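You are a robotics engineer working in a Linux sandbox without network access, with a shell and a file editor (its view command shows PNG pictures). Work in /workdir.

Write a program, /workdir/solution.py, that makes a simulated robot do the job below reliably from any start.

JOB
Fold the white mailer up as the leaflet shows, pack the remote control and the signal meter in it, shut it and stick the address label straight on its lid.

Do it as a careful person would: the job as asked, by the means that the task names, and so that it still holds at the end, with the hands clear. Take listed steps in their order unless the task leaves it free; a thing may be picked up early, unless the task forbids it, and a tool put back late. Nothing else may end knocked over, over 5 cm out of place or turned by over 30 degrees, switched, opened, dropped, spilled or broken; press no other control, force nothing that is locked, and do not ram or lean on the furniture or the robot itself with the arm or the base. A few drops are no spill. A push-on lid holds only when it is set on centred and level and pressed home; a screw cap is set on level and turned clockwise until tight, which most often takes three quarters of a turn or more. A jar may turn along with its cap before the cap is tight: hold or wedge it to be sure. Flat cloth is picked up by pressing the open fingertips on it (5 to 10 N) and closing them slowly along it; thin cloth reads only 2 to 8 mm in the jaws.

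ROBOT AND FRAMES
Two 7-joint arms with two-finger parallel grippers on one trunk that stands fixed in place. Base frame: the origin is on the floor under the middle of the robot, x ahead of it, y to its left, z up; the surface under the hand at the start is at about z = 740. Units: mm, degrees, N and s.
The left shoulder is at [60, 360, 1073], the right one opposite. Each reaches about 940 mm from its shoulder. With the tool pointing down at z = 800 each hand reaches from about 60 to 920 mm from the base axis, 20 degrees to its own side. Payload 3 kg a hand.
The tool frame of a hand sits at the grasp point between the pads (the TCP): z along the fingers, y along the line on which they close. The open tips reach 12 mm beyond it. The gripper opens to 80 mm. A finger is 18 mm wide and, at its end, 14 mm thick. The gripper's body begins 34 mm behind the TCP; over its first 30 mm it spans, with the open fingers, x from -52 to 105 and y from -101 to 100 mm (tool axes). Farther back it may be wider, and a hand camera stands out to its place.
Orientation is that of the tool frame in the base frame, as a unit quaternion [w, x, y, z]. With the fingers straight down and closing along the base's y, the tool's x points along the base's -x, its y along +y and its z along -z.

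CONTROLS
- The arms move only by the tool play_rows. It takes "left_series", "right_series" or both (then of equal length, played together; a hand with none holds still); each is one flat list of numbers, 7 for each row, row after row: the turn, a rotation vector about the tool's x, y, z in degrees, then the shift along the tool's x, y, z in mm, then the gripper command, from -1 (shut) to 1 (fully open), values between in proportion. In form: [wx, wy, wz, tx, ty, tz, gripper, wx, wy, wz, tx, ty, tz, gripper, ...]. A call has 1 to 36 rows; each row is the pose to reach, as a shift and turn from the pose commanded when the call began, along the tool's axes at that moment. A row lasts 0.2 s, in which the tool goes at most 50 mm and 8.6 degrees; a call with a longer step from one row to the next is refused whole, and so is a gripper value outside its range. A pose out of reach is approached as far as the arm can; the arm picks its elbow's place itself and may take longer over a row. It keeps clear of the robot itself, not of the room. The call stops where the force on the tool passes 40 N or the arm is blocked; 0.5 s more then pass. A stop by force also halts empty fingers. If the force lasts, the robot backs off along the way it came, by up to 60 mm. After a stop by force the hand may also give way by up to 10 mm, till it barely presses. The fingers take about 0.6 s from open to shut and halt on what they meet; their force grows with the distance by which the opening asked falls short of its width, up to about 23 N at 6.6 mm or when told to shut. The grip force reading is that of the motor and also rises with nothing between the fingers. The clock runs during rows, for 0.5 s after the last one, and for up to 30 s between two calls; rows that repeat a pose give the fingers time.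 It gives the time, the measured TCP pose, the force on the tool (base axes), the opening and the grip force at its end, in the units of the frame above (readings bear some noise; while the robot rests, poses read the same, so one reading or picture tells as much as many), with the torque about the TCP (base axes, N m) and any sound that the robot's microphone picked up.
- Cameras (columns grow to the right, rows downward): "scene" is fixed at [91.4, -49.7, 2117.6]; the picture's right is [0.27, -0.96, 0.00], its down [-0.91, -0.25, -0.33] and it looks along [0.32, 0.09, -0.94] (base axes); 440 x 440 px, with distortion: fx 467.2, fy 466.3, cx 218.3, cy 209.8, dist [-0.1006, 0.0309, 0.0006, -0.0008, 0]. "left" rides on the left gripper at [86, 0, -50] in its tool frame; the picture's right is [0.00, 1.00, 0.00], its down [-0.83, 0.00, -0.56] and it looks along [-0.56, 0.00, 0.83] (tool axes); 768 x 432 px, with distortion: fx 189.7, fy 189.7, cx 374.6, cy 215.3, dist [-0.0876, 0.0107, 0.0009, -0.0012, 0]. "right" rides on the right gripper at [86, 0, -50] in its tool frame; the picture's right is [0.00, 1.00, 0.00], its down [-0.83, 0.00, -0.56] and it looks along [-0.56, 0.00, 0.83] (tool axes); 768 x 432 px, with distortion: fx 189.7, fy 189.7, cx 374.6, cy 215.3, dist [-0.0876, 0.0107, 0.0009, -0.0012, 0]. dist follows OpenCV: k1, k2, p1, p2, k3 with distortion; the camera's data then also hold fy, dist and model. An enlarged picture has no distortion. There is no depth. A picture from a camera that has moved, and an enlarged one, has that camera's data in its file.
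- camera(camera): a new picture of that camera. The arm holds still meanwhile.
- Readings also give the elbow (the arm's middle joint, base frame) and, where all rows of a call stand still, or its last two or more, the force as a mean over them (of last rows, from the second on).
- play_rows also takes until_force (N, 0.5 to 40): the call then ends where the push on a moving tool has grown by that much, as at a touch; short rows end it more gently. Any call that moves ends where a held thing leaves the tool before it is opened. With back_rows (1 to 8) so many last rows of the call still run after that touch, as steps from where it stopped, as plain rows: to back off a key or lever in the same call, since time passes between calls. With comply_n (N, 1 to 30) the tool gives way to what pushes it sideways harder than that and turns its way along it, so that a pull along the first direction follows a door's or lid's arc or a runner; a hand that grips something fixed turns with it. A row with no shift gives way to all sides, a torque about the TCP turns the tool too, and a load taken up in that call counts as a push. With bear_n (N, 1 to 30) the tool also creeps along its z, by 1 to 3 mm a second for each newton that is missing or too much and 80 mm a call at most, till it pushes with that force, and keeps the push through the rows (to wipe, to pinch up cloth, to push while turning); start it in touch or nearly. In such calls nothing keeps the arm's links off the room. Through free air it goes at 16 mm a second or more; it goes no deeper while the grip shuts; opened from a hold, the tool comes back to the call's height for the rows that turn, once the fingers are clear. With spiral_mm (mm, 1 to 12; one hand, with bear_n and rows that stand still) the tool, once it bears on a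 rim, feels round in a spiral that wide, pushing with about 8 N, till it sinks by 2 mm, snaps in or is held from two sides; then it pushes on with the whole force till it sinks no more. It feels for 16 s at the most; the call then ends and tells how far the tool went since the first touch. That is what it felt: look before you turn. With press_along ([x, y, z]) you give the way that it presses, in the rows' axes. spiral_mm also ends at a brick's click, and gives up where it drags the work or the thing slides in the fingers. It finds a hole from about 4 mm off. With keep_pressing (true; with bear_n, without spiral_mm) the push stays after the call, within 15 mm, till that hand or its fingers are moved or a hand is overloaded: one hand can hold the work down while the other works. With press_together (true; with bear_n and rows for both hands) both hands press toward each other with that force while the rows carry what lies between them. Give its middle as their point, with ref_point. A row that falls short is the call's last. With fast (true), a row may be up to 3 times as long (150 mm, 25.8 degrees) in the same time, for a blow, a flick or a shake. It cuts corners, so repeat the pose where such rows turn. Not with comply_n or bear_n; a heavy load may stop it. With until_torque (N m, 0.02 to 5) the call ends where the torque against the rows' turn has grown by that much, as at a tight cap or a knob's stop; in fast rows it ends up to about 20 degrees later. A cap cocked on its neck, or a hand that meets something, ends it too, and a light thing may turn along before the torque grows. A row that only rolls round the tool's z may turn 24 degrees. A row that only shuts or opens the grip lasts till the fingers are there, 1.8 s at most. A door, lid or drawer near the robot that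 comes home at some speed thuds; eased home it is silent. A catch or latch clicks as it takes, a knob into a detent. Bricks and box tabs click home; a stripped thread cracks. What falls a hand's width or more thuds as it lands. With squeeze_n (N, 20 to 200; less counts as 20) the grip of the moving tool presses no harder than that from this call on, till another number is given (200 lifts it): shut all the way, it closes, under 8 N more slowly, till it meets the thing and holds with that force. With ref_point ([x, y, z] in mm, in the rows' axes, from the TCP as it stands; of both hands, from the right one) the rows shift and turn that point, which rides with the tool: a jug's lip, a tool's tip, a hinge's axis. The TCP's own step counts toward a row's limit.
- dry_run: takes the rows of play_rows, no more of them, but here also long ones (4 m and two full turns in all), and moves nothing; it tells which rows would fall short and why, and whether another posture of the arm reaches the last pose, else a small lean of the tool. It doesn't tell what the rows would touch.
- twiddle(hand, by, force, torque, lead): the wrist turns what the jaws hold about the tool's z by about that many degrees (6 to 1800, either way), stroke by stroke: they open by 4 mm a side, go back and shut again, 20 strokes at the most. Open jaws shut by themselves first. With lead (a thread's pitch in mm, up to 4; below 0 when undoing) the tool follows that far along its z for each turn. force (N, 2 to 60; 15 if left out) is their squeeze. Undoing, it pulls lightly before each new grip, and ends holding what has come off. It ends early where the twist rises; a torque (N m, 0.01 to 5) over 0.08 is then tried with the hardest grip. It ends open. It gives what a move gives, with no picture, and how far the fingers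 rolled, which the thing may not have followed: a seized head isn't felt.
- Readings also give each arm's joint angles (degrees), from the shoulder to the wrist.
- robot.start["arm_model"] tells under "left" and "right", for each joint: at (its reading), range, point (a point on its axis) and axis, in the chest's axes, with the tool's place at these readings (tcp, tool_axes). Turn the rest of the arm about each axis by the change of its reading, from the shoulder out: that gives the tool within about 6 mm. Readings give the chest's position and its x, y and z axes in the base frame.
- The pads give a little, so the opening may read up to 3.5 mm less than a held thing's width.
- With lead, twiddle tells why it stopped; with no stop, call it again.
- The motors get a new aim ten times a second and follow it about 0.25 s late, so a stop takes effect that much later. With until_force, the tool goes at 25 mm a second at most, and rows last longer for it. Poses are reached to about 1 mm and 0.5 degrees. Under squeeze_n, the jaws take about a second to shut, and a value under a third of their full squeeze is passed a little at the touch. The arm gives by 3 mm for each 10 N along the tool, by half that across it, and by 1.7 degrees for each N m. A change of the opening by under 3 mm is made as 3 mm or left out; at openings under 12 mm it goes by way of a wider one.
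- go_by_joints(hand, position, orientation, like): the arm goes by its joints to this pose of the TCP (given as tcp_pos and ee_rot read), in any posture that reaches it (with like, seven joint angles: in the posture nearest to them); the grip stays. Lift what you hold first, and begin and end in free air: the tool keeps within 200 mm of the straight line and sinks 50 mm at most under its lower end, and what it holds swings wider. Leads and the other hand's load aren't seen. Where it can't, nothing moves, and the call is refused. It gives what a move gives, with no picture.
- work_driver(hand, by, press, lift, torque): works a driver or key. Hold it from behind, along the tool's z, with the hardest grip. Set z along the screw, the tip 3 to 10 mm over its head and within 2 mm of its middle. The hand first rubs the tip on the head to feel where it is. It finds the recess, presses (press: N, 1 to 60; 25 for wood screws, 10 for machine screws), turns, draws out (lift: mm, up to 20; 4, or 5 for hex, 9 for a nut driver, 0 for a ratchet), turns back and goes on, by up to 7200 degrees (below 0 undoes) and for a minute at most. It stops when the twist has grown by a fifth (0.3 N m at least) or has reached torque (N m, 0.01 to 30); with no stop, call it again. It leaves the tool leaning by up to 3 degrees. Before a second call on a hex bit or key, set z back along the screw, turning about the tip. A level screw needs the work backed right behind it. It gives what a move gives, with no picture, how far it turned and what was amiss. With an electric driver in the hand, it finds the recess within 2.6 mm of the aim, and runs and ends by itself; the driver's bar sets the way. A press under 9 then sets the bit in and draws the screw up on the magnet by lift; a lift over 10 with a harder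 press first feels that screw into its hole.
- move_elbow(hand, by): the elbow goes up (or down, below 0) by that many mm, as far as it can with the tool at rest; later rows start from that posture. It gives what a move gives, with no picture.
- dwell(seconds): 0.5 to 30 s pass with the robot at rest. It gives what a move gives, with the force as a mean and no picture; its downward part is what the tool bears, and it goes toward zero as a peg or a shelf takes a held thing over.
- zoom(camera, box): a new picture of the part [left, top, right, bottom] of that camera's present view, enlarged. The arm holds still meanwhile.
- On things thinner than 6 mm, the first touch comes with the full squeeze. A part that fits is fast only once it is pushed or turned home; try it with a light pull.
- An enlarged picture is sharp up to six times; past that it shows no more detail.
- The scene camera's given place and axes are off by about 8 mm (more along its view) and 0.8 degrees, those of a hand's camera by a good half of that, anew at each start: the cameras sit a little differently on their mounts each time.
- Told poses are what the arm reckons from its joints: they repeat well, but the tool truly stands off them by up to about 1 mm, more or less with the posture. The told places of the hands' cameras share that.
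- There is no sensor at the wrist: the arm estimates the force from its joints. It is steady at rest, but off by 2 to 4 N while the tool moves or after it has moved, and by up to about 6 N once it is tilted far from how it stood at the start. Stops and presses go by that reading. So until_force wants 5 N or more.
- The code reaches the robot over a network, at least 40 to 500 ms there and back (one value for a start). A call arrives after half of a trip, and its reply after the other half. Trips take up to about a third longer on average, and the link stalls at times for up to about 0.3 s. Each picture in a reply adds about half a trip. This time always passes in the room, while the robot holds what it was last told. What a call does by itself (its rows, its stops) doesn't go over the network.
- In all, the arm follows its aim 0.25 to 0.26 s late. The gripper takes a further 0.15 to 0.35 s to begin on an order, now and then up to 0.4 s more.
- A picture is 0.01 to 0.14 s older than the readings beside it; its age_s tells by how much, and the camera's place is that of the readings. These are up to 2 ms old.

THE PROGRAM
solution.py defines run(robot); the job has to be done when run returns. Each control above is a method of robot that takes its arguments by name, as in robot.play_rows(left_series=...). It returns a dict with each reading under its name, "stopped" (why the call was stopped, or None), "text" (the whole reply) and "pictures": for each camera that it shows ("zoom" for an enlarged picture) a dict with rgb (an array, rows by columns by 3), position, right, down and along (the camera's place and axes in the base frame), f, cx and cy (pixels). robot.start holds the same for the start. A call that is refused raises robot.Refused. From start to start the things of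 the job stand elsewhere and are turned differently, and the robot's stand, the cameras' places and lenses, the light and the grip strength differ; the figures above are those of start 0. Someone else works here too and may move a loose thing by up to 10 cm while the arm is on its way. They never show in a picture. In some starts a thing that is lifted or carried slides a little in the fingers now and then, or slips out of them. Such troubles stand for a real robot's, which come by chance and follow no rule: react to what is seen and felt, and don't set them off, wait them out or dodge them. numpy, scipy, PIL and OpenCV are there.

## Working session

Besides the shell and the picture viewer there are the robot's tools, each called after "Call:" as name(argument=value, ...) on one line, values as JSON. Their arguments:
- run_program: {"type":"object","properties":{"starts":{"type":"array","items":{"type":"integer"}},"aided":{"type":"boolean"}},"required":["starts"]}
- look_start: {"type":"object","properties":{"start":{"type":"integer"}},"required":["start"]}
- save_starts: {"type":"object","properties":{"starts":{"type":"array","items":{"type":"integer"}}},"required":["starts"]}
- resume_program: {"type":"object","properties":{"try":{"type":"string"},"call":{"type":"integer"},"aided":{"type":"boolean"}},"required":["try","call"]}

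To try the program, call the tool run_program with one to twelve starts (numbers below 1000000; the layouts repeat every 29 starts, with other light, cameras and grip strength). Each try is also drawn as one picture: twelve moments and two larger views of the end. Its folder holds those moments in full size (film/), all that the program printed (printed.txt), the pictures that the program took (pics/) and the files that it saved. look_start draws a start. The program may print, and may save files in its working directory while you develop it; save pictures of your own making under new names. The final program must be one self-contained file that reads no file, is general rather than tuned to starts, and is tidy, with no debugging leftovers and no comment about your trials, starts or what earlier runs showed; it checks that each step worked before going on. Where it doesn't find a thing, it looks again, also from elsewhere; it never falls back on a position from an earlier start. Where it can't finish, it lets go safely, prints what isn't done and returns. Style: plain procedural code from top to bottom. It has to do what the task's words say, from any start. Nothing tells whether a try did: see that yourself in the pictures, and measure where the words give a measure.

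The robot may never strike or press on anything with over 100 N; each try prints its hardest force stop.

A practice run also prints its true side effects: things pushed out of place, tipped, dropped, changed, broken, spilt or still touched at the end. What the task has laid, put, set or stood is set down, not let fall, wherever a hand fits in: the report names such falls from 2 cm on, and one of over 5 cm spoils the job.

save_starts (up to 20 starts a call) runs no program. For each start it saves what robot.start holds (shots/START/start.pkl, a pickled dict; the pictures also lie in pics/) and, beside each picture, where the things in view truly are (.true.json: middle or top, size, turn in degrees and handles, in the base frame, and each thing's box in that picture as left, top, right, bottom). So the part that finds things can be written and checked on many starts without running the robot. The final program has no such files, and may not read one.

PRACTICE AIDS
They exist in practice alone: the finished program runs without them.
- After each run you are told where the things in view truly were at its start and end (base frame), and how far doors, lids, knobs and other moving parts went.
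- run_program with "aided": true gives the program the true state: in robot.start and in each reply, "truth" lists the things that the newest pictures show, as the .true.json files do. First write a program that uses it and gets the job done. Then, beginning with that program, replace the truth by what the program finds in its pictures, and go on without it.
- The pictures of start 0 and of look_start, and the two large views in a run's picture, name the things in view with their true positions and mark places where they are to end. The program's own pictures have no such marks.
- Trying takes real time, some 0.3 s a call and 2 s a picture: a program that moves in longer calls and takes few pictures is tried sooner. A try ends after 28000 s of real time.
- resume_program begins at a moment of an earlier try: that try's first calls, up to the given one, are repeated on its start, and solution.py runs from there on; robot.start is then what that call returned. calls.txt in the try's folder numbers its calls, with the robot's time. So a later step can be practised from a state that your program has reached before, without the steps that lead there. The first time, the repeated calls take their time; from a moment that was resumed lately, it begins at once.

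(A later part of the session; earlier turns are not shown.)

Call:
run_program(starts=[271,272,273,274,275,276,277,278,279,280])

```text
start 271: the program ran to its end; ended at 1073 s after 505 calls; force stops 0; side effects: none; picture: runs/147_start271/film.png
truly, at the start (base frame, mm): white mailer middle [600.0, 135.0, 741.0], turned -89.0 degrees; remote control middle [505.0, 563.0, 748.0], turned 176.0 degrees; white mailer inside top [604.0, 135.0, 743.0], turned -89.0 degrees; signal meter middle [684.0, 539.0, 748.0], turned -175.0 degrees; address label middle [661.0, -220.0, 815.0], turned -91.0 degrees; white mailer left inner wall middle [595.0, 326.0, 741.0], turned to -0.0 degrees (shut 90.0, open 0.0); white mailer left wall top middle [596.0, 294.0, 741.0], turned to -0.0 degrees (shut 90.0, open 0.0); white mailer left front ear middle [518.0, 248.0, 741.0], turned to -0.0 degrees (shut 90.0, open 0.0); white mailer right front ear middle [523.0, 19.0, 741.0], turned to -0.0 degrees (shut 90.0, open 0.0); white mailer left outer wall middle [597.0, 261.0, 741.0], turned to -0.0 degrees (shut 90.0, open 0.0); white mailer right outer wall middle [603.0, 10.0, 741.0], turned to -0.0 degrees (shut 90.0, open 0.0); white mailer right wall top middle [604.0, -23.0, 741.0], turned to -0.0 degrees (shut 90.0, open 0.0); white mailer right inner wall middle [604.0, -55.0, 741.0], turned to -0.0 degrees (shut 90.0, open 0.0); white mailer front wall middle [519.0, 133.0, 741.0], turned to 0.0 degrees (shut 90.0, open 0.0); white mailer right back ear middle [682.0, 22.0, 741.0], turned to 0.0 degrees (shut 90.0, open 0.0); white mailer left back ear middle [677.0, 252.0, 741.0], turned to 0.0 degrees (shut 90.0, open 0.0)
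truly, at the end (base frame, mm): white mailer middle [517.0, 15.0, 741.0], turned -10.0 degrees; white mailer inside top [518.0, 19.0, 743.0], turned -10.0 degrees; signal meter middle [516.0, 21.0, 767.0], turned -9.0 degrees; address label middle [539.0, 11.0, 800.0], turned -10.0 degrees; white mailer right wall top middle [608.0, 0.0, 800.0], turned to 92.5 degrees (shut 90.0, open 0.0); white mailer lid middle [517.0, 16.0, 798.0], turned to 91.5 degrees (shut 90.0, open 0.0); white mailer back wall middle [526.0, 66.0, 771.0], turned to 91.2 degrees (shut 90.0, open 0.0); white mailer front wall middle [508.0, -36.0, 771.0], turned to 89.3 degrees (shut 90.0, open 0.0); white mailer tuck flap middle [509.0, -33.0, 770.0], turned to 88.1 degrees (shut 90.0, open 0.0); white mailer right lid wing middle [601.0, 2.0, 777.0], turned to 89.6 degrees (shut 90.0, open 0.0); white mailer left wall top middle [426.0, 31.0, 800.0], turned to 93.8 degrees (shut 90.0, open 0.0); white mailer right inner wall middle [605.0, 0.0, 772.0], turned to 86.8 degrees (shut 90.0, open 0.0); white mailer right outer wall middle [612.0, -1.0, 771.0], turned to 89.5 degrees (shut 90.0, open 0.0); white mailer left lid wing middle [434.0, 31.0, 777.0], turned to 89.8 degrees (shut 90.0, open 0.0); white mailer left inner wall middle [430.0, 31.0, 771.0], turned to 85.4 degrees (shut 90.0, open 0.0); white mailer left outer wall middle [423.0, 32.0, 771.0], turned to 89.6 degrees (shut 90.0, open 0.0)
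truly, parts that move: white mailer left inner wall turns from 90 (shut) to 0 (open) degrees: -0 at the start, -0 to 111 on the way, 85.4 at the end; white mailer left wall top turns from 90 (shut) to 0 (open) degrees: -0 at the start, -0.4 to 98.5 on the way, 93.8 at the end; white mailer left front ear turns from 90 (shut) to 0 (open) degrees: -0 at the start, -29.7 to 144 on the way, 89.4 at the end; white mailer right front ear turns from 90 (shut) to 0 (open) degrees: -0 at the start, -29.7 to 143.8 on the way, 89.4 at the end; white mailer left outer wall turns from 90 (shut) to 0 (open) degrees: -0 at the start, -1 to 90.4 on the way, 89.6 at the end; white mailer right outer wall turns from 90 (shut) to 0 (open) degrees: -0 at the start, -0.1 to 90.5 on the way, 89.5 at the end; white mailer right wall top turns from 90 (shut) to 0 (open) degrees: -0 at the start, -0.4 to 92.6 on the way, 92.5 at the end; white mailer right inner wall turns from 90 (shut) to 0 (open) degrees: -0 at the start, -0 to 111.9 on the way, 86.8 at the end
The mailer is folded, packed, shut and labelled.

start 272: the program ran to its end; ended at 1215 s after 561 calls; force stops 0; side effects: none; picture: runs/147_start272/film.png
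truly, at the start (base frame, mm): white mailer middle [553.0, 176.0, 741.0], turned -114.0 degrees; remote control middle [772.0, 422.0, 748.0], turned 70.0 degrees; white mailer inside top [557.0, 174.0, 743.0], turned -114.0 degrees; signal meter middle [564.0, 462.0, 748.0], turned -13.0 degrees; address label middle [700.0, -87.0, 815.0], turned -122.0 degrees; white mailer right inner wall middle [476.0, 2.0, 741.0], turned to -0.0 degrees (shut 90.0, open 0.0); white mailer left front ear middle [527.0, 313.0, 741.0], turned to -0.0 degrees (shut 90.0, open 0.0); white mailer right wall top middle [489.0, 31.0, 741.0], turned to -0.0 degrees (shut 90.0, open 0.0); white mailer left inner wall middle [630.0, 350.0, 741.0], turned to -0.0 degrees (shut 90.0, open 0.0); white mailer left wall top middle [617.0, 321.0, 741.0], turned to -0.0 degrees (shut 90.0, open 0.0); white mailer right outer wall middle [502.0, 61.0, 741.0], turned to -0.0 degrees (shut 90.0, open 0.0); white mailer left outer wall middle [604.0, 291.0, 741.0], turned to -0.0 degrees (shut 90.0, open 0.0); white mailer right front ear middle [434.0, 103.0, 741.0], turned to -0.0 degrees (shut 90.0, open 0.0); white mailer right back ear middle [579.0, 38.0, 741.0], turned to 0.0 degrees (shut 90.0, open 0.0); white mailer front wall middle [479.0, 209.0, 741.0], turned to 0.0 degrees (shut 90.0, open 0.0); white mailer left back ear middle [672.0, 249.0, 741.0], turned to 0.0 degrees (shut 90.0, open 0.0)
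truly, at the end (base frame, mm): white mailer middle [521.0, 160.0, 741.0], turned 1.0 degrees; white mailer inside top [521.0, 164.0, 743.0], turned 1.0 degrees; signal meter middle [519.0, 162.0, 767.0], turned 0.0 degrees; address label middle [543.0, 159.0, 800.0], turned 0.0 degrees; white mailer lid middle [521.0, 160.0, 798.0], turned to 91.5 degrees (shut 90.0, open 0.0); white mailer back wall middle [521.0, 210.0, 771.0], turned to 91.1 degrees (shut 90.0, open 0.0); white mailer right wall top middle [614.0, 160.0, 800.0], turned to 91.7 degrees (shut 90.0, open 0.0); white mailer front wall middle [522.0, 108.0, 771.0], turned to 89.3 degrees (shut 90.0, open 0.0); white mailer tuck flap middle [522.0, 111.0, 770.0], turned to 88.1 degrees (shut 90.0, open 0.0); white mailer right lid wing middle [605.0, 161.0, 777.0], turned to 90.4 degrees (shut 90.0, open 0.0); white mailer right inner wall middle [610.0, 160.0, 772.0], turned to 87.6 degrees (shut 90.0, open 0.0); white mailer left wall top middle [428.0, 159.0, 800.0], turned to 93.8 degrees (shut 90.0, open 0.0); white mailer right outer wall middle [617.0, 160.0, 771.0], turned to 89.5 degrees (shut 90.0, open 0.0); white mailer left front ear middle [429.0, 129.0, 770.0], turned to 89.4 degrees (shut 90.0, open 0.0); white mailer left lid wing middle [437.0, 160.0, 777.0], turned to 90.1 degrees (shut 90.0, open 0.0); white mailer left inner wall middle [432.0, 159.0, 771.0], turned to 85.5 degrees (shut 90.0, open 0.0)
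truly, parts that move: white mailer right inner wall turns from 90 (shut) to 0 (open) degrees: -0 at the start, -0 to 117.6 on the way, 87.6 at the end; white mailer left front ear turns from 90 (shut) to 0 (open) degrees: -0 at the start, -29.4 to 143.4 on the way, 89.4 at the end; white mailer right wall top turns from 90 (shut) to 0 (open) degrees: -0 at the start, -0.4 to 92 on the way, 91.7 at the end; white mailer left inner wall turns from 90 (shut) to 0 (open) degrees: -0 at the start, -0 to 110.5 on the way, 85.5 at the end; white mailer left wall top turns from 90 (shut) to 0 (open) degrees: -0 at the start, -0.4 to 98.5 on the way, 93.8 at the end; white mailer right outer wall turns from 90 (shut) to 0 (open) degrees: -0 at the start, -0 to 90.5 on the way, 89.5 at the end; white mailer left outer wall turns from 90 (shut) to 0 (open) degrees: -0 at the start, -0.8 to 90.5 on the way, 89.6 at the end; white mailer right front ear turns from 90 (shut) to 0 (open) degrees: -0 at the start, -29.4 to 143.3 on the way, 89.4 at the end
The mailer is folded, packed, shut and labelled.

start 273: the program ran to its end; ended at 430 s after 240 calls; force stops 10, the hardest at 48 N; side effects: none; picture: runs/147_start273/film.png
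truly, at the start (base frame, mm): white mailer middle [474.0, 94.0, 741.0], turned 128.0 degrees; remote control middle [476.0, 346.0, 748.0], turned 66.0 degrees; white mailer inside top [471.0, 91.0, 743.0], turned 128.0 degrees; signal meter middle [656.0, 240.0, 748.0], turned 19.0 degrees; address label middle [574.0, -310.0, 815.0], turned -95.0 degrees; white mailer right front ear middle [466.0, 233.0, 741.0], turned to -0.0 degrees (shut 90.0, open 0.0); white mailer left inner wall middle [591.0, -57.0, 741.0], turned to -0.0 degrees (shut 90.0, open 0.0); white mailer left wall top middle [571.0, -32.0, 741.0], turned to -0.0 degrees (shut 90.0, open 0.0); white mailer left back ear middle [481.0, -46.0, 741.0], turned to 0.0 degrees (shut 90.0, open 0.0); white mailer right wall top middle [377.0, 219.0, 741.0], turned to -0.0 degrees (shut 90.0, open 0.0); white mailer right inner wall middle [357.0, 244.0, 741.0], turned to 0.0 degrees (shut 90.0, open 0.0); white mailer left outer wall middle [551.0, -6.0, 741.0], turned to -0.0 degrees (shut 90.0, open 0.0); white mailer right outer wall middle [397.0, 193.0, 741.0], turned to -0.0 degrees (shut 90.0, open 0.0); label feeder middle [615.0, -314.0, 777.0], turned -95.0 degrees; white mailer front wall middle [538.0, 143.0, 741.0], turned to 0.0 degrees (shut 90.0, open 0.0); white mailer left lid wing middle [412.0, -89.0, 741.0], turned to 0.0 degrees (shut 90.0, open 0.0)
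truly, at the end (base frame, mm): white mailer middle [405.0, 103.0, 742.0], turned -164.0 degrees; remote control middle [477.0, 392.0, 748.0], turned 20.0 degrees; white mailer inside top [406.0, 99.0, 743.0], turned -164.0 degrees; signal meter middle [653.0, 393.0, 748.0], turned 19.0 degrees; address label middle [574.0, -310.0, 815.0], turned -95.0 degrees; white mailer tuck flap middle [470.0, -124.0, 742.0], turned to 0.2 degrees (shut 90.0, open 0.0); white mailer lid middle [449.0, -52.0, 742.0], turned to 0.2 degrees (shut 90.0, open 0.0); white mailer front wall middle [383.0, 180.0, 742.0], turned to 0.3 degrees (shut 90.0, open 0.0); white mailer left front ear middle [494.0, 211.0, 742.0], turned to 1.0 degrees (shut 90.0, open 0.0); white mailer left outer wall middle [526.0, 137.0, 742.0], turned to 0.1 degrees (shut 90.0, open 0.0); white mailer right lid wing middle [347.0, -81.0, 742.0], turned to 0.2 degrees (shut 90.0, open 0.0); white mailer left wall top middle [557.0, 146.0, 742.0], turned to 1.1 degrees (shut 90.0, open 0.0); white mailer back wall middle [427.0, 25.0, 742.0], turned to -0.4 degrees (shut 90.0, open 0.0); white mailer left lid wing middle [551.0, -23.0, 742.0], turned to 0.8 degrees (shut 90.0, open 0.0); white mailer left inner wall middle [588.0, 155.0, 743.0], turned to 1.2 degrees (shut 90.0, open 0.0); white mailer left back ear middle [537.0, 58.0, 742.0], turned to 0.9 degrees (shut 90.0, open 0.0)
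truly, parts that move: white mailer right front ear turns from 90 (shut) to 0 (open) degrees: -0 at the start, -0 to 0.8 on the way, 0.1 at the end; white mailer left inner wall turns from 90 (shut) to 0 (open) degrees: -0 at the start, -0 to 1.3 on the way, 1.2 at the end; white mailer left wall top turns from 90 (shut) to 0 (open) degrees: -0 at the start, -0 to 1.2 on the way, 1.1 at the end; white mailer left back ear turns from 90 (shut) to 0 (open) degrees: 0 at the start, 0 to 0.9 on the way, 0.9 at the end; white mailer right wall top turns from 90 (shut) to 0 (open) degrees: -0 at the start, -1.4 to -0 on the way, -1.4 at the end; white mailer right inner wall turns from 90 (shut) to 0 (open) degrees: 0 at the start, -1.5 to 0 on the way, -1.5 at the end; white mailer left outer wall turns from 90 (shut) to 0 (open) degrees: -0 at the start, -0 to 0.7 on the way, 0.1 at the end; white mailer right outer wall turns from 90 (shut) to 0 (open) degrees: -0 at the start, -0.6 to 0.1 on the way, 0.1 at the end
8, 4.1, 152.2, -5.5, 4.7, 58.1] [182.7, -205.0, 1332.8]
box [410.  85. 195.]
Trouble: a move was stopped: stopped in row 11 (right hand): the force on the tool passed its limit at 46 N (the readings are from after the stop); the commanded pose is now the measured one
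['make_ready:1182', 'slide_blank:1121', 'move:168'] 328.5
left [534.9, 212.1, 754.0] [17.0, 29.3, 0.2, 135.0, 0.3, 15.7, 17.1] [277.0, 293.1, 1308.0]
right [286.0, -26.5, 751.4] [47.9, 22.8, 5.0, 152.3, -10.5, 4.5, 61.8] [188.0, -208.1, 1331.9]
box [410.  93. 194.]
Trouble: a move was stopped: stopped in row 11 (right hand): the force on the tool passed its limit at 46 N (the readings are from after the stop); the commanded pose is now the measured one
['make_ready:1182', 'slide_blank:1121', 'move:168'] 359.2
left [565.3, 200.0, 753.4] [17.8, 32.2, -0.2, 128.6, 0.7, 19.2, 17.2] [287.1, 287.0, 1295.9]
right [286.3, -10.0, 750.9] [50.3, 23.6, 4.8, 149.2, -6.8, 8.3, 60.6] [184.1, -200.1, 1328.9]
box [405.  98. 194.]
Trouble: a move was stopped: stopped in row 11 (right hand): the force on the tool passed its limit at 45 N (the readings are from after the stop); the commanded pose is now the measured one
['make_ready:1182', 'slide_blank:1121', 'move:168'] 387.8
left [527.7, 221.2, 754.0] [17.0, 28.4, -0.3, 136.8, 0.9, 15.0, 15.9] [273.1, 295.0, 1312.0]
right [286.1, -22.2, 752.6] [48.8, 22.8, 4.9, 151.7, -7.8, 5.1, 59.9] [185.0, -206.0, 1332.2]
box [415.  98. 194.]
Trouble: a move was stopped: stopped in row 9 (right hand): the force on the tool passed its limit at 48 N (the readings are from after the stop); the commanded pose is now the measured one
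['make_ready:1182', 'slide_blank:1121', 'move:168'] 416.7
left [531.6, 215.2, 754.6] [18.0, 28.8, -0.7, 135.8, 1.4, 15.6, 16.1] [274.1, 292.0, 1310.0]
right [286.1, -26.7, 752.2] [47.7, 22.7, 5.0, 152.3, -11.1, 4.7, 62.4] [187.9, -209.1, 1332.9]
box [406. 100. 198.]
Trouble: a move was stopped: stopped in row 9 (right hand): the force on the tool passed its limit at 41 N (the readings are from after the stop); the commanded pose is now the measured one
['run:1996', 'fold_box:1950', 'achieve:1931', 'make_ready:1189'] 429.9
left [440.8, 169.0, 999.5] [35.3, -8.1, -10.9, 136.8, 5.2, 64.8, 22.1] [98.0, 352.0, 1397.1]
right [441.1, -100.4, 999.3] [30.0, -2.5, 1.5, 130.7, 8.4, 65.0, 26.9] [118.0, -324.1, 1392.1]
box [404. 102. 196.]
Trouble: the mailer could not be brought to a free place
Not done: folding the mailer, packing it, shutting it, labelling it

start 274: the program ran to its end; ended at 1360 s after 655 calls; force stops 0; side effects: none; picture: runs/147_start274/film.png
truly, at the start (base frame, mm): white mailer middle [557.0, 58.0, 741.0], turned 117.0 degrees; remote control middle [345.0, 275.0, 748.0], turned -38.0 degrees; white mailer inside top [553.0, 56.0, 743.0], turned 117.0 degrees; signal meter middle [477.0, 367.0, 748.0], turned 39.0 degrees; address label middle [378.0, -199.0, 815.0], turned -104.0 degrees; label feeder middle [418.0, -210.0, 777.0], turned -104.0 degrees; white mailer left back ear middle [538.0, -81.0, 741.0], turned to 0.0 degrees (shut 90.0, open 0.0); white mailer left lid wing middle [461.0, -109.0, 741.0], turned to 0.0 degrees (shut 90.0, open 0.0); white mailer left inner wall middle [643.0, -112.0, 741.0], turned to -0.0 degrees (shut 90.0, open 0.0); white mailer left wall top middle [628.0, -84.0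, 741.0], turned to -0.0 degrees (shut 90.0, open 0.0); white mailer left outer wall middle [613.0, -54.0, 741.0], turned to -0.0 degrees (shut 90.0, open 0.0); white mailer back wall middle [484.0, 21.0, 741.0], turned to -0.0 degrees (shut 90.0, open 0.0); white mailer lid middle [413.0, -15.0, 741.0], turned to -0.0 degrees (shut 90.0, open 0.0); white mailer right inner wall middle [471.0, 227.0, 741.0], turned to -0.0 degrees (shut 90.0, open 0.0); white mailer left front ear middle [680.0, -9.0, 741.0], turned to -0.0 degrees (shut 90.0, open 0.0); white mailer right wall top middle [485.0, 199.0, 741.0], turned to -0.0 degrees (shut 90.0, open 0.0)
truly, at the end (base frame, mm): white mailer inside top [455.0, 247.0, 743.0], turned 179.0 degrees; signal meter middle [458.0, 242.0, 767.0], turned 2.0 degrees; address label middle [434.0, 252.0, 800.0], turned 179.0 degrees; white mailer lid middle [455.0, 250.0, 798.0], turned to 91.5 degrees (shut 90.0, open 0.0); white mailer back wall middle [455.0, 200.0, 771.0], turned to 91.2 degrees (shut 90.0, open 0.0); white mailer left wall top middle [548.0, 250.0, 800.0], turned to 93.5 degrees (shut 90.0, open 0.0); white mailer front wall middle [456.0, 303.0, 771.0], turned to 89.3 degrees (shut 90.0, open 0.0); white mailer tuck flap middle [456.0, 300.0, 770.0], turned to 88.1 degrees (shut 90.0, open 0.0); white mailer left lid wing middle [540.0, 249.0, 777.0], turned to 89.7 degrees (shut 90.0, open 0.0); white mailer left inner wall middle [544.0, 250.0, 771.0], turned to 85.8 degrees (shut 90.0, open 0.0); white mailer left outer wall middle [551.0, 250.0, 771.0], turned to 89.5 degrees (shut 90.0, open 0.0); white mailer right wall top middle [362.0, 252.0, 801.0], turned to 88.3 degrees (shut 90.0, open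 0.0); white mailer right lid wing middle [370.0, 250.0, 777.0], turned to 89.5 degrees (shut 90.0, open 0.0); white mailer right inner wall middle [366.0, 252.0, 772.0], turned to 91.0 degrees (shut 90.0, open 0.0); white mailer right outer wall middle [359.0, 252.0, 771.0], turned to 89.5 degrees (shut 90.0, open 0.0); leaflet middle [836.0, 69.0, 873.0], turned -91.0 degrees
truly, parts that move: white mailer left back ear turns from 90 (shut) to 0 (open) degrees: 0 at the start, -34 to 147.8 on the way, 89.5 at the end; white mailer left lid wing turns from 90 (shut) to 0 (open) degrees: 0 at the start, 0 to 153.3 on the way, 89.7 at the end; white mailer left inner wall turns from 90 (shut) to 0 (open) degrees: -0 at the start, -0 to 109.6 on the way, 85.8 at the end; white mailer left wall top turns from 90 (shut) to 0 (open) degrees: -0 at the start, -0.4 to 96 on the way, 93.5 at the end; white mailer left outer wall turns from 90 (shut) to 0 (open) degrees: -0 at the start, -0 to 90.4 on the way, 89.5 at the end; white mailer back wall turns from 90 (shut) to 0 (open) degrees: -0 at the start, -0 to 148.3 on the way, 91.2 at the end; white mailer lid turns from 90 (shut) to 0 (open) degrees: -0 at the start, -140 to 91.5 on the way, 91.5 at the end; white mailer right inner wall turns from 90 (shut) to 0 (open) degrees: -0 at the start, -0 to 124.2 on the way, 91 at the end
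The mailer is folded, packed, shut and labelled.

start 275: the program ran to its end; ended at 1299 s after 578 calls; force stops 2, the hardest at 40 N; side effects: none; picture: runs/147_start275/film.png
truly, at the start (base frame, mm): white mailer middle [366.0, -58.0, 741.0], turned -112.0 degrees; remote control middle [393.0, 247.0, 748.0], turned 159.0 degrees; white mailer inside top [370.0, -60.0, 743.0], turned -112.0 degrees; signal meter middle [559.0, 126.0, 748.0], turned -14.0 degrees; address label middle [445.0, -445.0, 815.0], turned -112.0 degrees; white mailer left lid wing middle [554.0, -19.0, 741.0], turned to 0.0 degrees (shut 90.0, open 0.0); white mailer left back ear middle [482.0, 19.0, 741.0], turned to 0.0 degrees (shut 90.0, open 0.0); white mailer left inner wall middle [436.0, 119.0, 741.0], turned to -0.0 degrees (shut 90.0, open 0.0); white mailer left wall top middle [424.0, 89.0, 741.0], turned to -0.0 degrees (shut 90.0, open 0.0); white mailer left outer wall middle [412.0, 58.0, 741.0], turned to -0.0 degrees (shut 90.0, open 0.0); leaflet middle [780.0, -82.0, 873.0], turned -88.0 degrees; white mailer right lid wing middle [476.0, -216.0, 741.0], turned to 0.0 degrees (shut 90.0, open 0.0); label feeder middle [484.0, -460.0, 777.0], turned -112.0 degrees; white mailer right back ear middle [398.0, -194.0, 741.0], turned to 0.0 degrees (shut 90.0, open 0.0); white mailer lid middle [515.0, -117.0, 741.0], turned to -0.0 degrees (shut 90.0, open 0.0); white mailer back wall middle [441.0, -88.0, 741.0], turned to -0.0 degrees (shut 90.0, open 0.0)
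truly, at the end (base frame, mm): white mailer middle [448.0, 3.0, 741.0], turned 0.0 degrees; white mailer inside top [448.0, 7.0, 743.0], turned 0.0 degrees; signal meter middle [447.0, 8.0, 767.0], turned 0.0 degrees; address label middle [470.0, 3.0, 800.0], turned 0.0 degrees; white mailer lid middle [448.0, 4.0, 798.0], turned to 91.5 degrees (shut 90.0, open 0.0); white mailer back wall middle [448.0, 54.0, 771.0], turned to 91.1 degrees (shut 90.0, open 0.0); white mailer right wall top middle [540.0, 3.0, 800.0], turned to 92.7 degrees (shut 90.0, open 0.0); white mailer front wall middle [448.0, -48.0, 771.0], turned to 89.3 degrees (shut 90.0, open 0.0); white mailer tuck flap middle [448.0, -45.0, 770.0], turned to 88.1 degrees (shut 90.0, open 0.0); white mailer right back ear middle [540.0, 32.0, 769.0], turned to 89.5 degrees (shut 90.0, open 0.0); white mailer right lid wing middle [532.0, 5.0, 777.0], turned to 90.0 degrees (shut 90.0, open 0.0); white mailer right inner wall middle [537.0, 3.0, 772.0], turned to 86.6 degrees (shut 90.0, open 0.0); white mailer right outer wall middle [544.0, 3.0, 771.0], turned to 89.5 degrees (shut 90.0, open 0.0); white mailer left wall top middle [355.0, 3.0, 800.0], turned to 93.8 degrees (shut 90.0, open 0.0); white mailer left front ear middle [355.0, -26.0, 770.0], turned to 89.4 degrees (shut 90.0, open 0.0); white mailer left lid wing middle [363.0, 5.0, 777.0], turned to 89.7 degrees (shut 90.0, open 0.0)
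truly, parts that move: white mailer left lid wing turns from 90 (shut) to 0 (open) degrees: 0 at the start, 0 to 151.3 on the way, 89.7 at the end; white mailer left back ear turns from 90 (shut) to 0 (open) degrees: 0 at the start, -48.9 to 147.2 on the way, 89.5 at the end; white mailer left inner wall turns from 90 (shut) to 0 (open) degrees: -0 at the start, -0 to 109.6 on the way, 85.5 at the end; white mailer left wall top turns from 90 (shut) to 0 (open) degrees: -0 at the start, -0.4 to 98.9 on the way, 93.8 at the end; white mailer left outer wall turns from 90 (shut) to 0 (open) degrees: -0 at the start, -0.9 to 90.5 on the way, 89.5 at the end; white mailer right lid wing turns from 90 (shut) to 0 (open) degrees: 0 at the start, 0 to 152.9 on the way, 90 at the end; white mailer right back ear turns from 90 (shut) to 0 (open) degrees: 0 at the start, -47.9 to 147.4 on the way, 89.5 at the end; white mailer lid turns from 90 (shut) to 0 (open) degrees: -0 at the start, -140 to 91.5 on the way, 91.5 at the end
The mailer is folded, packed, shut and labelled.

start 276: the program ran to its end; ended at 1146 s after 581 calls; force stops 1, the hardest at 40 N; side effects: none; picture: runs/147_start276/film.png
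truly, at the start (base frame, mm): white mailer middle [451.0, 2.0, 741.0], turned 169.0 degrees; remote control middle [366.0, 236.0, 748.0], turned 131.0 degrees; white mailer inside top [451.0, -2.0, 743.0], turned 169.0 degrees; signal meter middle [552.0, 160.0, 748.0], turned -10.0 degrees; address label middle [441.0, -396.0, 815.0], turned -114.0 degrees; label feeder middle [479.0, -413.0, 777.0], turned -114.0 degrees; white mailer left lid wing middle [526.0, -175.0, 741.0], turned to 0.0 degrees (shut 90.0, open 0.0); white mailer left back ear middle [550.0, -97.0, 741.0], turned to 0.0 degrees (shut 90.0, open 0.0); white mailer tuck flap middle [408.0, -230.0, 741.0], turned to -0.0 degrees (shut 90.0, open 0.0); white mailer lid middle [422.0, -156.0, 741.0], turned to -0.0 degrees (shut 90.0, open 0.0); white mailer left front ear middle [579.0, 59.0, 741.0], turned to -0.0 degrees (shut 90.0, open 0.0); white mailer front wall middle [466.0, 81.0, 741.0], turned to 0.0 degrees (shut 90.0, open 0.0); white mailer left inner wall middle [638.0, -33.0, 741.0], turned to -0.0 degrees (shut 90.0, open 0.0); leaflet middle [811.0, 26.0, 873.0], turned -87.0 degrees; white mailer left wall top middle [607.0, -27.0, 741.0], turned to -0.0 degrees (shut 90.0, open 0.0); white mailer back wall middle [436.0, -78.0, 741.0], turned to -0.0 degrees (shut 90.0, open 0.0)
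truly, at the end (base frame, mm): white mailer middle [444.0, 53.0, 741.0], turned 179.0 degrees; signal meter middle [454.0, 49.0, 767.0], turned 179.0 degrees; address label middle [422.0, 54.0, 800.0], turned 179.0 degrees; white mailer lid middle [444.0, 53.0, 798.0], turned to 91.5 degrees (shut 90.0, open 0.0); white mailer left wall top middle [536.0, 52.0, 800.0], turned to 93.4 degrees (shut 90.0, open 0.0); white mailer back wall middle [443.0, 3.0, 771.0], turned to 91.1 degrees (shut 90.0, open 0.0); white mailer front wall middle [445.0, 105.0, 771.0], turned to 89.3 degrees (shut 90.0, open 0.0); white mailer tuck flap middle [445.0, 102.0, 770.0], turned to 88.1 degrees (shut 90.0, open 0.0); white mailer left lid wing middle [529.0, 51.0, 777.0], turned to 89.0 degrees (shut 90.0, open 0.0); white mailer left inner wall middle [533.0, 52.0, 771.0], turned to 85.9 degrees (shut 90.0, open 0.0); white mailer left outer wall middle [540.0, 52.0, 771.0], turned to 89.5 degrees (shut 90.0, open 0.0); white mailer right wall top middle [351.0, 55.0, 800.0], turned to 92.8 degrees (shut 90.0, open 0.0); white mailer right lid wing middle [359.0, 54.0, 777.0], turned to 89.7 degrees (shut 90.0, open 0.0); white mailer right inner wall middle [355.0, 55.0, 771.0], turned to 86.5 degrees (shut 90.0, open 0.0); white mailer right outer wall middle [348.0, 55.0, 771.0], turned to 89.5 degrees (shut 90.0, open 0.0); label feeder middle [479.0, -413.0, 777.0], turned -114.0 degrees
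truly, parts that move: white mailer left lid wing turns from 90 (shut) to 0 (open) degrees: 0 at the start, 0 to 150.7 on the way, 89 at the end; white mailer left back ear turns from 90 (shut) to 0 (open) degrees: 0 at the start, -42.3 to 148.1 on the way, 89.5 at the end; white mailer tuck flap turns from 90 (shut) to 0 (open) degrees: -0 at the start, -0 to 114.4 on the way, 88.1 at the end; white mailer lid turns from 90 (shut) to 0 (open) degrees: -0 at the start, -140 to 91.5 on the way, 91.5 at the end; white mailer left front ear turns from 90 (shut) to 0 (open) degrees: -0 at the start, -31.7 to 144 on the way, 89.4 at the end; white mailer front wall turns from 90 (shut) to 0 (open) degrees: 0 at the start, 0 to 149.6 on the way, 89.3 at the end; white mailer left inner wall turns from 90 (shut) to 0 (open) degrees: -0 at the start, -0 to 106.6 on the way, 85.9 at the end; white mailer left wall top turns from 90 (shut) to 0 (open) degrees: -0 at the start, -0.4 to 98.3 on the way, 93.4 at the end
The mailer is folded, packed, shut and labelled.

start 277: the program ran to its end; ended at 1144 s after 525 calls; force stops 0; side effects: none; picture: runs/147_start277/film.png
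truly, at the start (base frame, mm): white mailer middle [436.0, -111.0, 741.0], turned -92.0 degrees; remote control middle [578.0, 228.0, 748.0], turned 97.0 degrees; white mailer inside top [440.0, -111.0, 743.0], turned -92.0 degrees; signal meter middle [643.0, 380.0, 748.0], turned -121.0 degrees; address label middle [692.0, -338.0, 815.0], turned -89.0 degrees; white mailer left inner wall middle [443.0, 79.0, 741.0], turned to -0.0 degrees (shut 90.0, open 0.0); white mailer left wall top middle [442.0, 47.0, 741.0], turned to -0.0 degrees (shut 90.0, open 0.0); white mailer left outer wall middle [441.0, 15.0, 741.0], turned to -0.0 degrees (shut 90.0, open 0.0); white mailer left back ear middle [520.0, 1.0, 741.0], turned to 0.0 degrees (shut 90.0, open 0.0); white mailer right back ear middle [511.0, -229.0, 741.0], turned to 0.0 degrees (shut 90.0, open 0.0); white mailer right outer wall middle [431.0, -236.0, 741.0], turned to -0.0 degrees (shut 90.0, open 0.0); white mailer right wall top middle [430.0, -269.0, 741.0], turned to -0.0 degrees (shut 90.0, open 0.0); white mailer right inner wall middle [429.0, -301.0, 741.0], turned to 0.0 degrees (shut 90.0, open 0.0); white mailer right lid wing middle [592.0, -223.0, 741.0], turned to 0.0 degrees (shut 90.0, open 0.0); white mailer back wall middle [517.0, -114.0, 741.0], turned to -0.0 degrees (shut 90.0, open 0.0); white mailer left front ear middle [361.0, 7.0, 741.0], turned to -0.0 degrees (shut 90.0, open 0.0)
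truly, at the end (base frame, mm): white mailer inside top [472.0, 10.0, 743.0], turned 0.0 degrees; signal meter middle [474.0, 7.0, 767.0], turned 1.0 degrees; address label middle [494.0, 6.0, 800.0], turned 0.0 degrees; white mailer lid middle [472.0, 7.0, 798.0], turned to 91.5 degrees (shut 90.0, open 0.0); white mailer back wall middle [471.0, 57.0, 771.0], turned to 91.1 degrees (shut 90.0, open 0.0); white mailer front wall middle [472.0, -45.0, 771.0], turned to 89.3 degrees (shut 90.0, open 0.0); white mailer right wall top middle [564.0, 7.0, 800.0], turned to 93.4 degrees (shut 90.0, open 0.0); white mailer tuck flap middle [472.0, -42.0, 770.0], turned to 88.1 degrees (shut 90.0, open 0.0); white mailer right lid wing middle [556.0, 8.0, 777.0], turned to 89.8 degrees (shut 90.0, open 0.0); white mailer right inner wall middle [561.0, 7.0, 771.0], turned to 85.9 degrees (shut 90.0, open 0.0); white mailer right outer wall middle [568.0, 7.0, 771.0], turned to 89.5 degrees (shut 90.0, open 0.0); white mailer left wall top middle [379.0, 6.0, 800.0], turned to 93.6 degrees (shut 90.0, open 0.0); white mailer left front ear middle [379.0, -24.0, 770.0], turned to 89.4 degrees (shut 90.0, open 0.0); white mailer left lid wing middle [387.0, 7.0, 777.0], turned to 89.0 degrees (shut 90.0, open 0.0); white mailer left inner wall middle [383.0, 6.0, 771.0], turned to 85.7 degrees (shut 90.0, open 0.0); white mailer left outer wall middle [376.0, 6.0, 771.0], turned to 89.5 degrees (shut 90.0, open 0.0)
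truly, parts that move: white mailer left inner wall turns from 90 (shut) to 0 (open) degrees: -0 at the start, -0 to 110.6 on the way, 85.7 at the end; white mailer left wall top turns from 90 (shut) to 0 (open) degrees: -0 at the start, -0.4 to 98.2 on the way, 93.6 at the end; white mailer left outer wall turns from 90 (shut) to 0 (open) degrees: -0 at the start, -0.1 to 90.5 on the way, 89.5 at the end; white mailer left back ear turns from 90 (shut) to 0 (open) degrees: 0 at the start, -54.1 to 147.6 on the way, 89.5 at the end; white mailer right back ear turns from 90 (shut) to 0 (open) degrees: 0 at the start, -50.6 to 147.9 on the way, 89.5 at the end; white mailer right outer wall turns from 90 (shut) to 0 (open) degrees: -0 at the start, -1.7 to 90.4 on the way, 89.5 at the end; white mailer right wall top turns from 90 (shut) to 0 (open) degrees: -0 at the start, -0.4 to 94 on the way, 93.4 at the end; white mailer right inner wall turns from 90 (shut) to 0 (open) degrees: 0 at the start, 0 to 111.5 on the way, 85.9 at the end
['achieve:1933', '<lambda>:1967', 'pack:1609', 'carry:1526'] 792.0
left [642.0, 379.5, 859.7] [-3.7, 23.6, 1.7, 120.5, -1.1, 35.8, -122.3] [262.1, 369.8, 1330.1]
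right [510.1, -339.9, 999.2] [-0.8, -3.1, 3.1, 131.0, 0.8, 67.1, 1.9] [125.1, -356.0, 1393.0]
box [424. -29. -90.]
Trouble: the meter slipped out of the fingers
The mailer is folded, packed, shut and labelled.

start 278: the program ran to its end; ended at 1007 s after 505 calls; force stops 0; side effects: none; picture: runs/147_start278/film.png
truly, at the start (base frame, mm): white mailer middle [493.0, 10.0, 741.0], turned -48.0 degrees; remote control middle [548.0, 282.0, 748.0], turned 178.0 degrees; white mailer inside top [495.0, 12.0, 743.0], turned -48.0 degrees; signal meter middle [491.0, 427.0, 748.0], turned 17.0 degrees; address label middle [665.0, -408.0, 815.0], turned -82.0 degrees; white mailer right inner wall middle [620.0, -131.0, 741.0], turned to -0.0 degrees (shut 90.0, open 0.0); white mailer right wall top middle [599.0, -108.0, 741.0], turned to -0.0 degrees (shut 90.0, open 0.0); white mailer right outer wall middle [577.0, -83.0, 741.0], turned to -0.0 degrees (shut 90.0, open 0.0); white mailer right front ear middle [511.0, -129.0, 741.0], turned to -0.0 degrees (shut 90.0, open 0.0); white mailer right back ear middle [629.0, -22.0, 741.0], turned to 0.0 degrees (shut 90.0, open 0.0); white mailer front wall middle [433.0, -45.0, 741.0], turned to 0.0 degrees (shut 90.0, open 0.0); white mailer left lid wing middle [540.0, 196.0, 741.0], turned to 0.0 degrees (shut 90.0, open 0.0); white mailer right lid wing middle [683.0, 39.0, 741.0], turned to 0.0 degrees (shut 90.0, open 0.0); white mailer back wall middle [553.0, 64.0, 741.0], turned to -0.0 degrees (shut 90.0, open 0.0); white mailer left back ear middle [474.0, 148.0, 741.0], turned to 0.0 degrees (shut 90.0, open 0.0); label feeder middle [706.0, -402.0, 777.0], turned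 -82.0 degrees
truly, at the end (base frame, mm): white mailer inside top [472.0, 12.0, 743.0], turned 0.0 degrees; signal meter middle [471.0, 11.0, 767.0], turned 180.0 degrees; address label middle [495.0, 7.0, 800.0], turned -1.0 degrees; white mailer lid middle [472.0, 8.0, 798.0], turned to 91.5 degrees (shut 90.0, open 0.0); white mailer back wall middle [473.0, 59.0, 771.0], turned to 91.1 degrees (shut 90.0, open 0.0); white mailer right wall top middle [565.0, 7.0, 800.0], turned to 91.0 degrees (shut 90.0, open 0.0); white mailer front wall middle [472.0, -44.0, 771.0], turned to 89.3 degrees (shut 90.0, open 0.0); white mailer tuck flap middle [472.0, -41.0, 770.0], turned to 88.0 degrees (shut 90.0, open 0.0); white mailer right front ear middle [565.0, -22.0, 770.0], turned to 89.4 degrees (shut 90.0, open 0.0); white mailer right lid wing middle [557.0, 9.0, 777.0], turned to 89.6 degrees (shut 90.0, open 0.0); white mailer right inner wall middle [561.0, 7.0, 772.0], turned to 88.3 degrees (shut 90.0, open 0.0); white mailer right outer wall middle [568.0, 7.0, 771.0], turned to 89.5 degrees (shut 90.0, open 0.0); white mailer left wall top middle [380.0, 9.0, 800.0], turned to 93.0 degrees (shut 90.0, open 0.0); white mailer left front ear middle [380.0, -21.0, 770.0], turned to 89.4 degrees (shut 90.0, open 0.0); white mailer left lid wing middle [388.0, 10.0, 777.0], turned to 89.3 degrees (shut 90.0, open 0.0); white mailer left inner wall middle [383.0, 9.0, 771.0], turned to 86.3 degrees (shut 90.0, open 0.0)
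truly, parts that move: white mailer right inner wall turns from 90 (shut) to 0 (open) degrees: -0 at the start, -0 to 113.2 on the way, 88.3 at the end; white mailer right wall top turns from 90 (shut) to 0 (open) degrees: -0 at the start, -0.4 to 91.3 on the way, 91 at the end; white mailer right outer wall turns from 90 (shut) to 0 (open) degrees: -0 at the start, -0.5 to 90.5 on the way, 89.5 at the end; white mailer right front ear turns from 90 (shut) to 0 (open) degrees: -0 at the start, -30.6 to 143.7 on the way, 89.4 at the end; white mailer right back ear turns from 90 (shut) to 0 (open) degrees: 0 at the start, -42.9 to 148.3 on the way, 89.5 at the end; white mailer front wall turns from 90 (shut) to 0 (open) degrees: 0 at the start, 0 to 149.3 on the way, 89.3 at the end; white mailer left lid wing turns from 90 (shut) to 0 (open) degrees: 0 at the start, 0 to 151 on the way, 89.3 at the end; white mailer right lid wing turns from 90 (shut) to 0 (open) degrees: 0 at the start, 0 to 151.4 on the way, 89.6 at the end
The mailer is folded, packed, shut and labelled.

start 279: the program ran to its end; ended at 1103 s after 530 calls; force stops 1, the hardest at 40 N; side effects: none; picture: runs/147_start279/film.png
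truly, at the start (base frame, mm): white mailer middle [377.0, 101.0, 741.0], turned -94.0 degrees; remote control middle [432.0, 408.0, 748.0], turned 112.0 degrees; white mailer inside top [381.0, 100.0, 743.0], turned -94.0 degrees; signal meter middle [566.0, 459.0, 748.0], turned 159.0 degrees; address label middle [545.0, -353.0, 815.0], turned -91.0 degrees; white mailer left inner wall middle [389.0, 290.0, 741.0], turned to -0.0 degrees (shut 90.0, open 0.0); white mailer left wall top middle [387.0, 259.0, 741.0], turned to -0.0 degrees (shut 90.0, open 0.0); white mailer left outer wall middle [385.0, 226.0, 741.0], turned to -0.0 degrees (shut 90.0, open 0.0); white mailer left back ear middle [464.0, 210.0, 741.0], turned to 0.0 degrees (shut 90.0, open 0.0); white mailer left front ear middle [305.0, 220.0, 741.0], turned to -0.0 degrees (shut 90.0, open 0.0); white mailer right lid wing middle [531.0, -15.0, 741.0], turned to 0.0 degrees (shut 90.0, open 0.0); white mailer right back ear middle [450.0, -19.0, 741.0], turned to 0.0 degrees (shut 90.0, open 0.0); white mailer left lid wing middle [544.0, 196.0, 741.0], turned to 0.0 degrees (shut 90.0, open 0.0); white mailer lid middle [538.0, 90.0, 741.0], turned to -0.0 degrees (shut 90.0, open 0.0); white mailer back wall middle [458.0, 95.0, 741.0], turned to -0.0 degrees (shut 90.0, open 0.0); white mailer right outer wall middle [370.0, -25.0, 741.0], turned to -0.0 degrees (shut 90.0, open 0.0)
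truly, at the end (base frame, mm): white mailer inside top [449.0, 17.0, 743.0], turned 0.0 degrees; signal meter middle [448.0, 15.0, 767.0], turned 180.0 degrees; address label middle [472.0, 13.0, 800.0], turned 0.0 degrees; white mailer lid middle [449.0, 13.0, 798.0], turned to 91.5 degrees (shut 90.0, open 0.0); white mailer back wall middle [450.0, 64.0, 771.0], turned to 91.1 degrees (shut 90.0, open 0.0); white mailer right wall top middle [542.0, 13.0, 800.0], turned to 92.6 degrees (shut 90.0, open 0.0); white mailer front wall middle [449.0, -39.0, 771.0], turned to 89.3 degrees (shut 90.0, open 0.0); white mailer tuck flap middle [449.0, -36.0, 770.0], turned to 88.1 degrees (shut 90.0, open 0.0); white mailer right back ear middle [542.0, 41.0, 769.0], turned to 89.5 degrees (shut 90.0, open 0.0); white mailer right lid wing middle [534.0, 14.0, 777.0], turned to 89.7 degrees (shut 90.0, open 0.0); white mailer right inner wall middle [538.0, 13.0, 772.0], turned to 86.7 degrees (shut 90.0, open 0.0); white mailer left wall top middle [357.0, 13.0, 800.0], turned to 93.8 degrees (shut 90.0, open 0.0); white mailer right outer wall middle [546.0, 13.0, 771.0], turned to 89.5 degrees (shut 90.0, open 0.0); white mailer left front ear middle [357.0, -17.0, 770.0], turned to 89.4 degrees (shut 90.0, open 0.0); white mailer left lid wing middle [365.0, 14.0, 777.0], turned to 90.2 degrees (shut 90.0, open 0.0); white mailer left inner wall middle [361.0, 13.0, 771.0], turned to 85.5 degrees (shut 90.0, open 0.0)
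truly, parts that move: white mailer left inner wall turns from 90 (shut) to 0 (open) degrees: -0 at the start, -0 to 109.7 on the way, 85.5 at the end; white mailer left wall top turns from 90 (shut) to 0 (open) degrees: -0 at the start, -0.4 to 98.3 on the way, 93.8 at the end; white mailer left outer wall turns from 90 (shut) to 0 (open) degrees: -0 at the start, -0.3 to 90.4 on the way, 89.6 at the end; white mailer left back ear turns from 90 (shut) to 0 (open) degrees: 0 at the start, -45.3 to 147.9 on the way, 89.5 at the end; white mailer left front ear turns from 90 (shut) to 0 (open) degrees: -0 at the start, -37.9 to 143.8 on the way, 89.4 at the end; white mailer right lid wing turns from 90 (shut) to 0 (open) degrees: 0 at the start, 0 to 151.5 on the way, 89.7 at the end; white mailer right back ear turns from 90 (shut) to 0 (open) degrees: 0 at the start, -45.3 to 147.8 on the way, 89.5 at the end; white mailer left lid wing turns from 90 (shut) to 0 (open) degrees: 0 at the start, 0 to 152.7 on the way, 90.2 at the end
The mailer is folded, packed, shut and labelled.

start 280: the program ran to its end; ended at 1124 s after 580 calls; force stops 0; side effects: none; picture: runs/147_start280/film.png
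truly, at the start (base frame, mm): white mailer middle [450.0, -75.0, 741.0], turned -77.0 degrees; remote control middle [504.0, 194.0, 748.0], turned 137.0 degrees; white mailer inside top [454.0, -74.0, 743.0], turned -77.0 degrees; signal meter middle [346.0, 265.0, 748.0], turned 107.0 degrees; address label middle [542.0, -364.0, 815.0], turned -119.0 degrees; white mailer right back ear middle [553.0, -170.0, 741.0], turned to 0.0 degrees (shut 90.0, open 0.0); white mailer right lid wing middle [630.0, -143.0, 741.0], turned to 0.0 degrees (shut 90.0, open 0.0); label feeder middle [578.0, -384.0, 777.0], turned -119.0 degrees; white mailer right inner wall middle [492.0, -261.0, 741.0], turned to -0.0 degrees (shut 90.0, open 0.0); white mailer right wall top middle [485.0, -229.0, 741.0], turned to -0.0 degrees (shut 90.0, open 0.0); white mailer right outer wall middle [478.0, -197.0, 741.0], turned to -0.0 degrees (shut 90.0, open 0.0); white mailer back wall middle [530.0, -57.0, 741.0], turned to -0.0 degrees (shut 90.0, open 0.0); white mailer lid middle [607.0, -40.0, 741.0], turned to -0.0 degrees (shut 90.0, open 0.0); white mailer right front ear middle [398.0, -204.0, 741.0], turned to -0.0 degrees (shut 90.0, open 0.0); leaflet middle [821.0, -44.0, 873.0], turned -90.0 degrees; white mailer tuck flap middle [681.0, -23.0, 741.0], turned to -0.0 degrees (shut 90.0, open 0.0)
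truly, at the end (base frame, mm): signal meter middle [446.0, 11.0, 767.0], turned 178.0 degrees; address label middle [469.0, 5.0, 800.0], turned -1.0 degrees; white mailer lid middle [447.0, 6.0, 798.0], turned to 91.5 degrees (shut 90.0, open 0.0); white mailer back wall middle [447.0, 57.0, 771.0], turned to 91.1 degrees (shut 90.0, open 0.0); white mailer front wall middle [447.0, -46.0, 771.0], turned to 89.3 degrees (shut 90.0, open 0.0); white mailer right wall top middle [540.0, 6.0, 800.0], turned to 90.7 degrees (shut 90.0, open 0.0); white mailer tuck flap middle [447.0, -43.0, 770.0], turned to 88.1 degrees (shut 90.0, open 0.0); white mailer right lid wing middle [532.0, 7.0, 777.0], turned to 89.2 degrees (shut 90.0, open 0.0); white mailer right inner wall middle [536.0, 6.0, 772.0], turned to 88.6 degrees (shut 90.0, open 0.0); white mailer left wall top middle [355.0, 6.0, 800.0], turned to 93.6 degrees (shut 90.0, open 0.0); white mailer right outer wall middle [543.0, 6.0, 771.0], turned to 89.5 degrees (shut 90.0, open 0.0); white mailer left front ear middle [355.0, -23.0, 770.0], turned to 89.4 degrees (shut 90.0, open 0.0); white mailer left lid wing middle [363.0, 7.0, 777.0], turned to 89.6 degrees (shut 90.0, open 0.0); white mailer left inner wall middle [358.0, 6.0, 771.0], turned to 85.7 degrees (shut 90.0, open 0.0); white mailer left outer wall middle [351.0, 6.0, 771.0], turned to 89.5 degrees (shut 90.0, open 0.0); label feeder middle [578.0, -384.0, 777.0], turned -119.0 degrees
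truly, parts that move: white mailer right back ear turns from 90 (shut) to 0 (open) degrees: 0 at the start, -36.2 to 148.4 on the way, 89.5 at the end; white mailer right lid wing turns from 90 (shut) to 0 (open) degrees: 0 at the start, 0 to 151.1 on the way, 89.2 at the end; white mailer right inner wall turns from 90 (shut) to 0 (open) degrees: -0 at the start, -0 to 115.8 on the way, 88.6 at the end; white mailer right wall top turns from 90 (shut) to 0 (open) degrees: -0 at the start, -0.4 to 91.1 on the way, 90.7 at the end; white mailer right outer wall turns from 90 (shut) to 0 (open) degrees: -0 at the start, -0 to 90.4 on the way, 89.5 at the end; white mailer back wall turns from 90 (shut) to 0 (open) degrees: -0 at the start, -0 to 148.8 on the way, 91.1 at the end; white mailer lid turns from 90 (shut) to 0 (open) degrees: -0 at the start, -140 to 91.5 on the way, 91.5 at the end; white mailer right front ear turns from 90 (shut) to 0 (open) degrees: -0 at the start, -33.4 to 144.7 on the way, 89.4 at the end
The mailer is folded, packed, shut and labelled.
```

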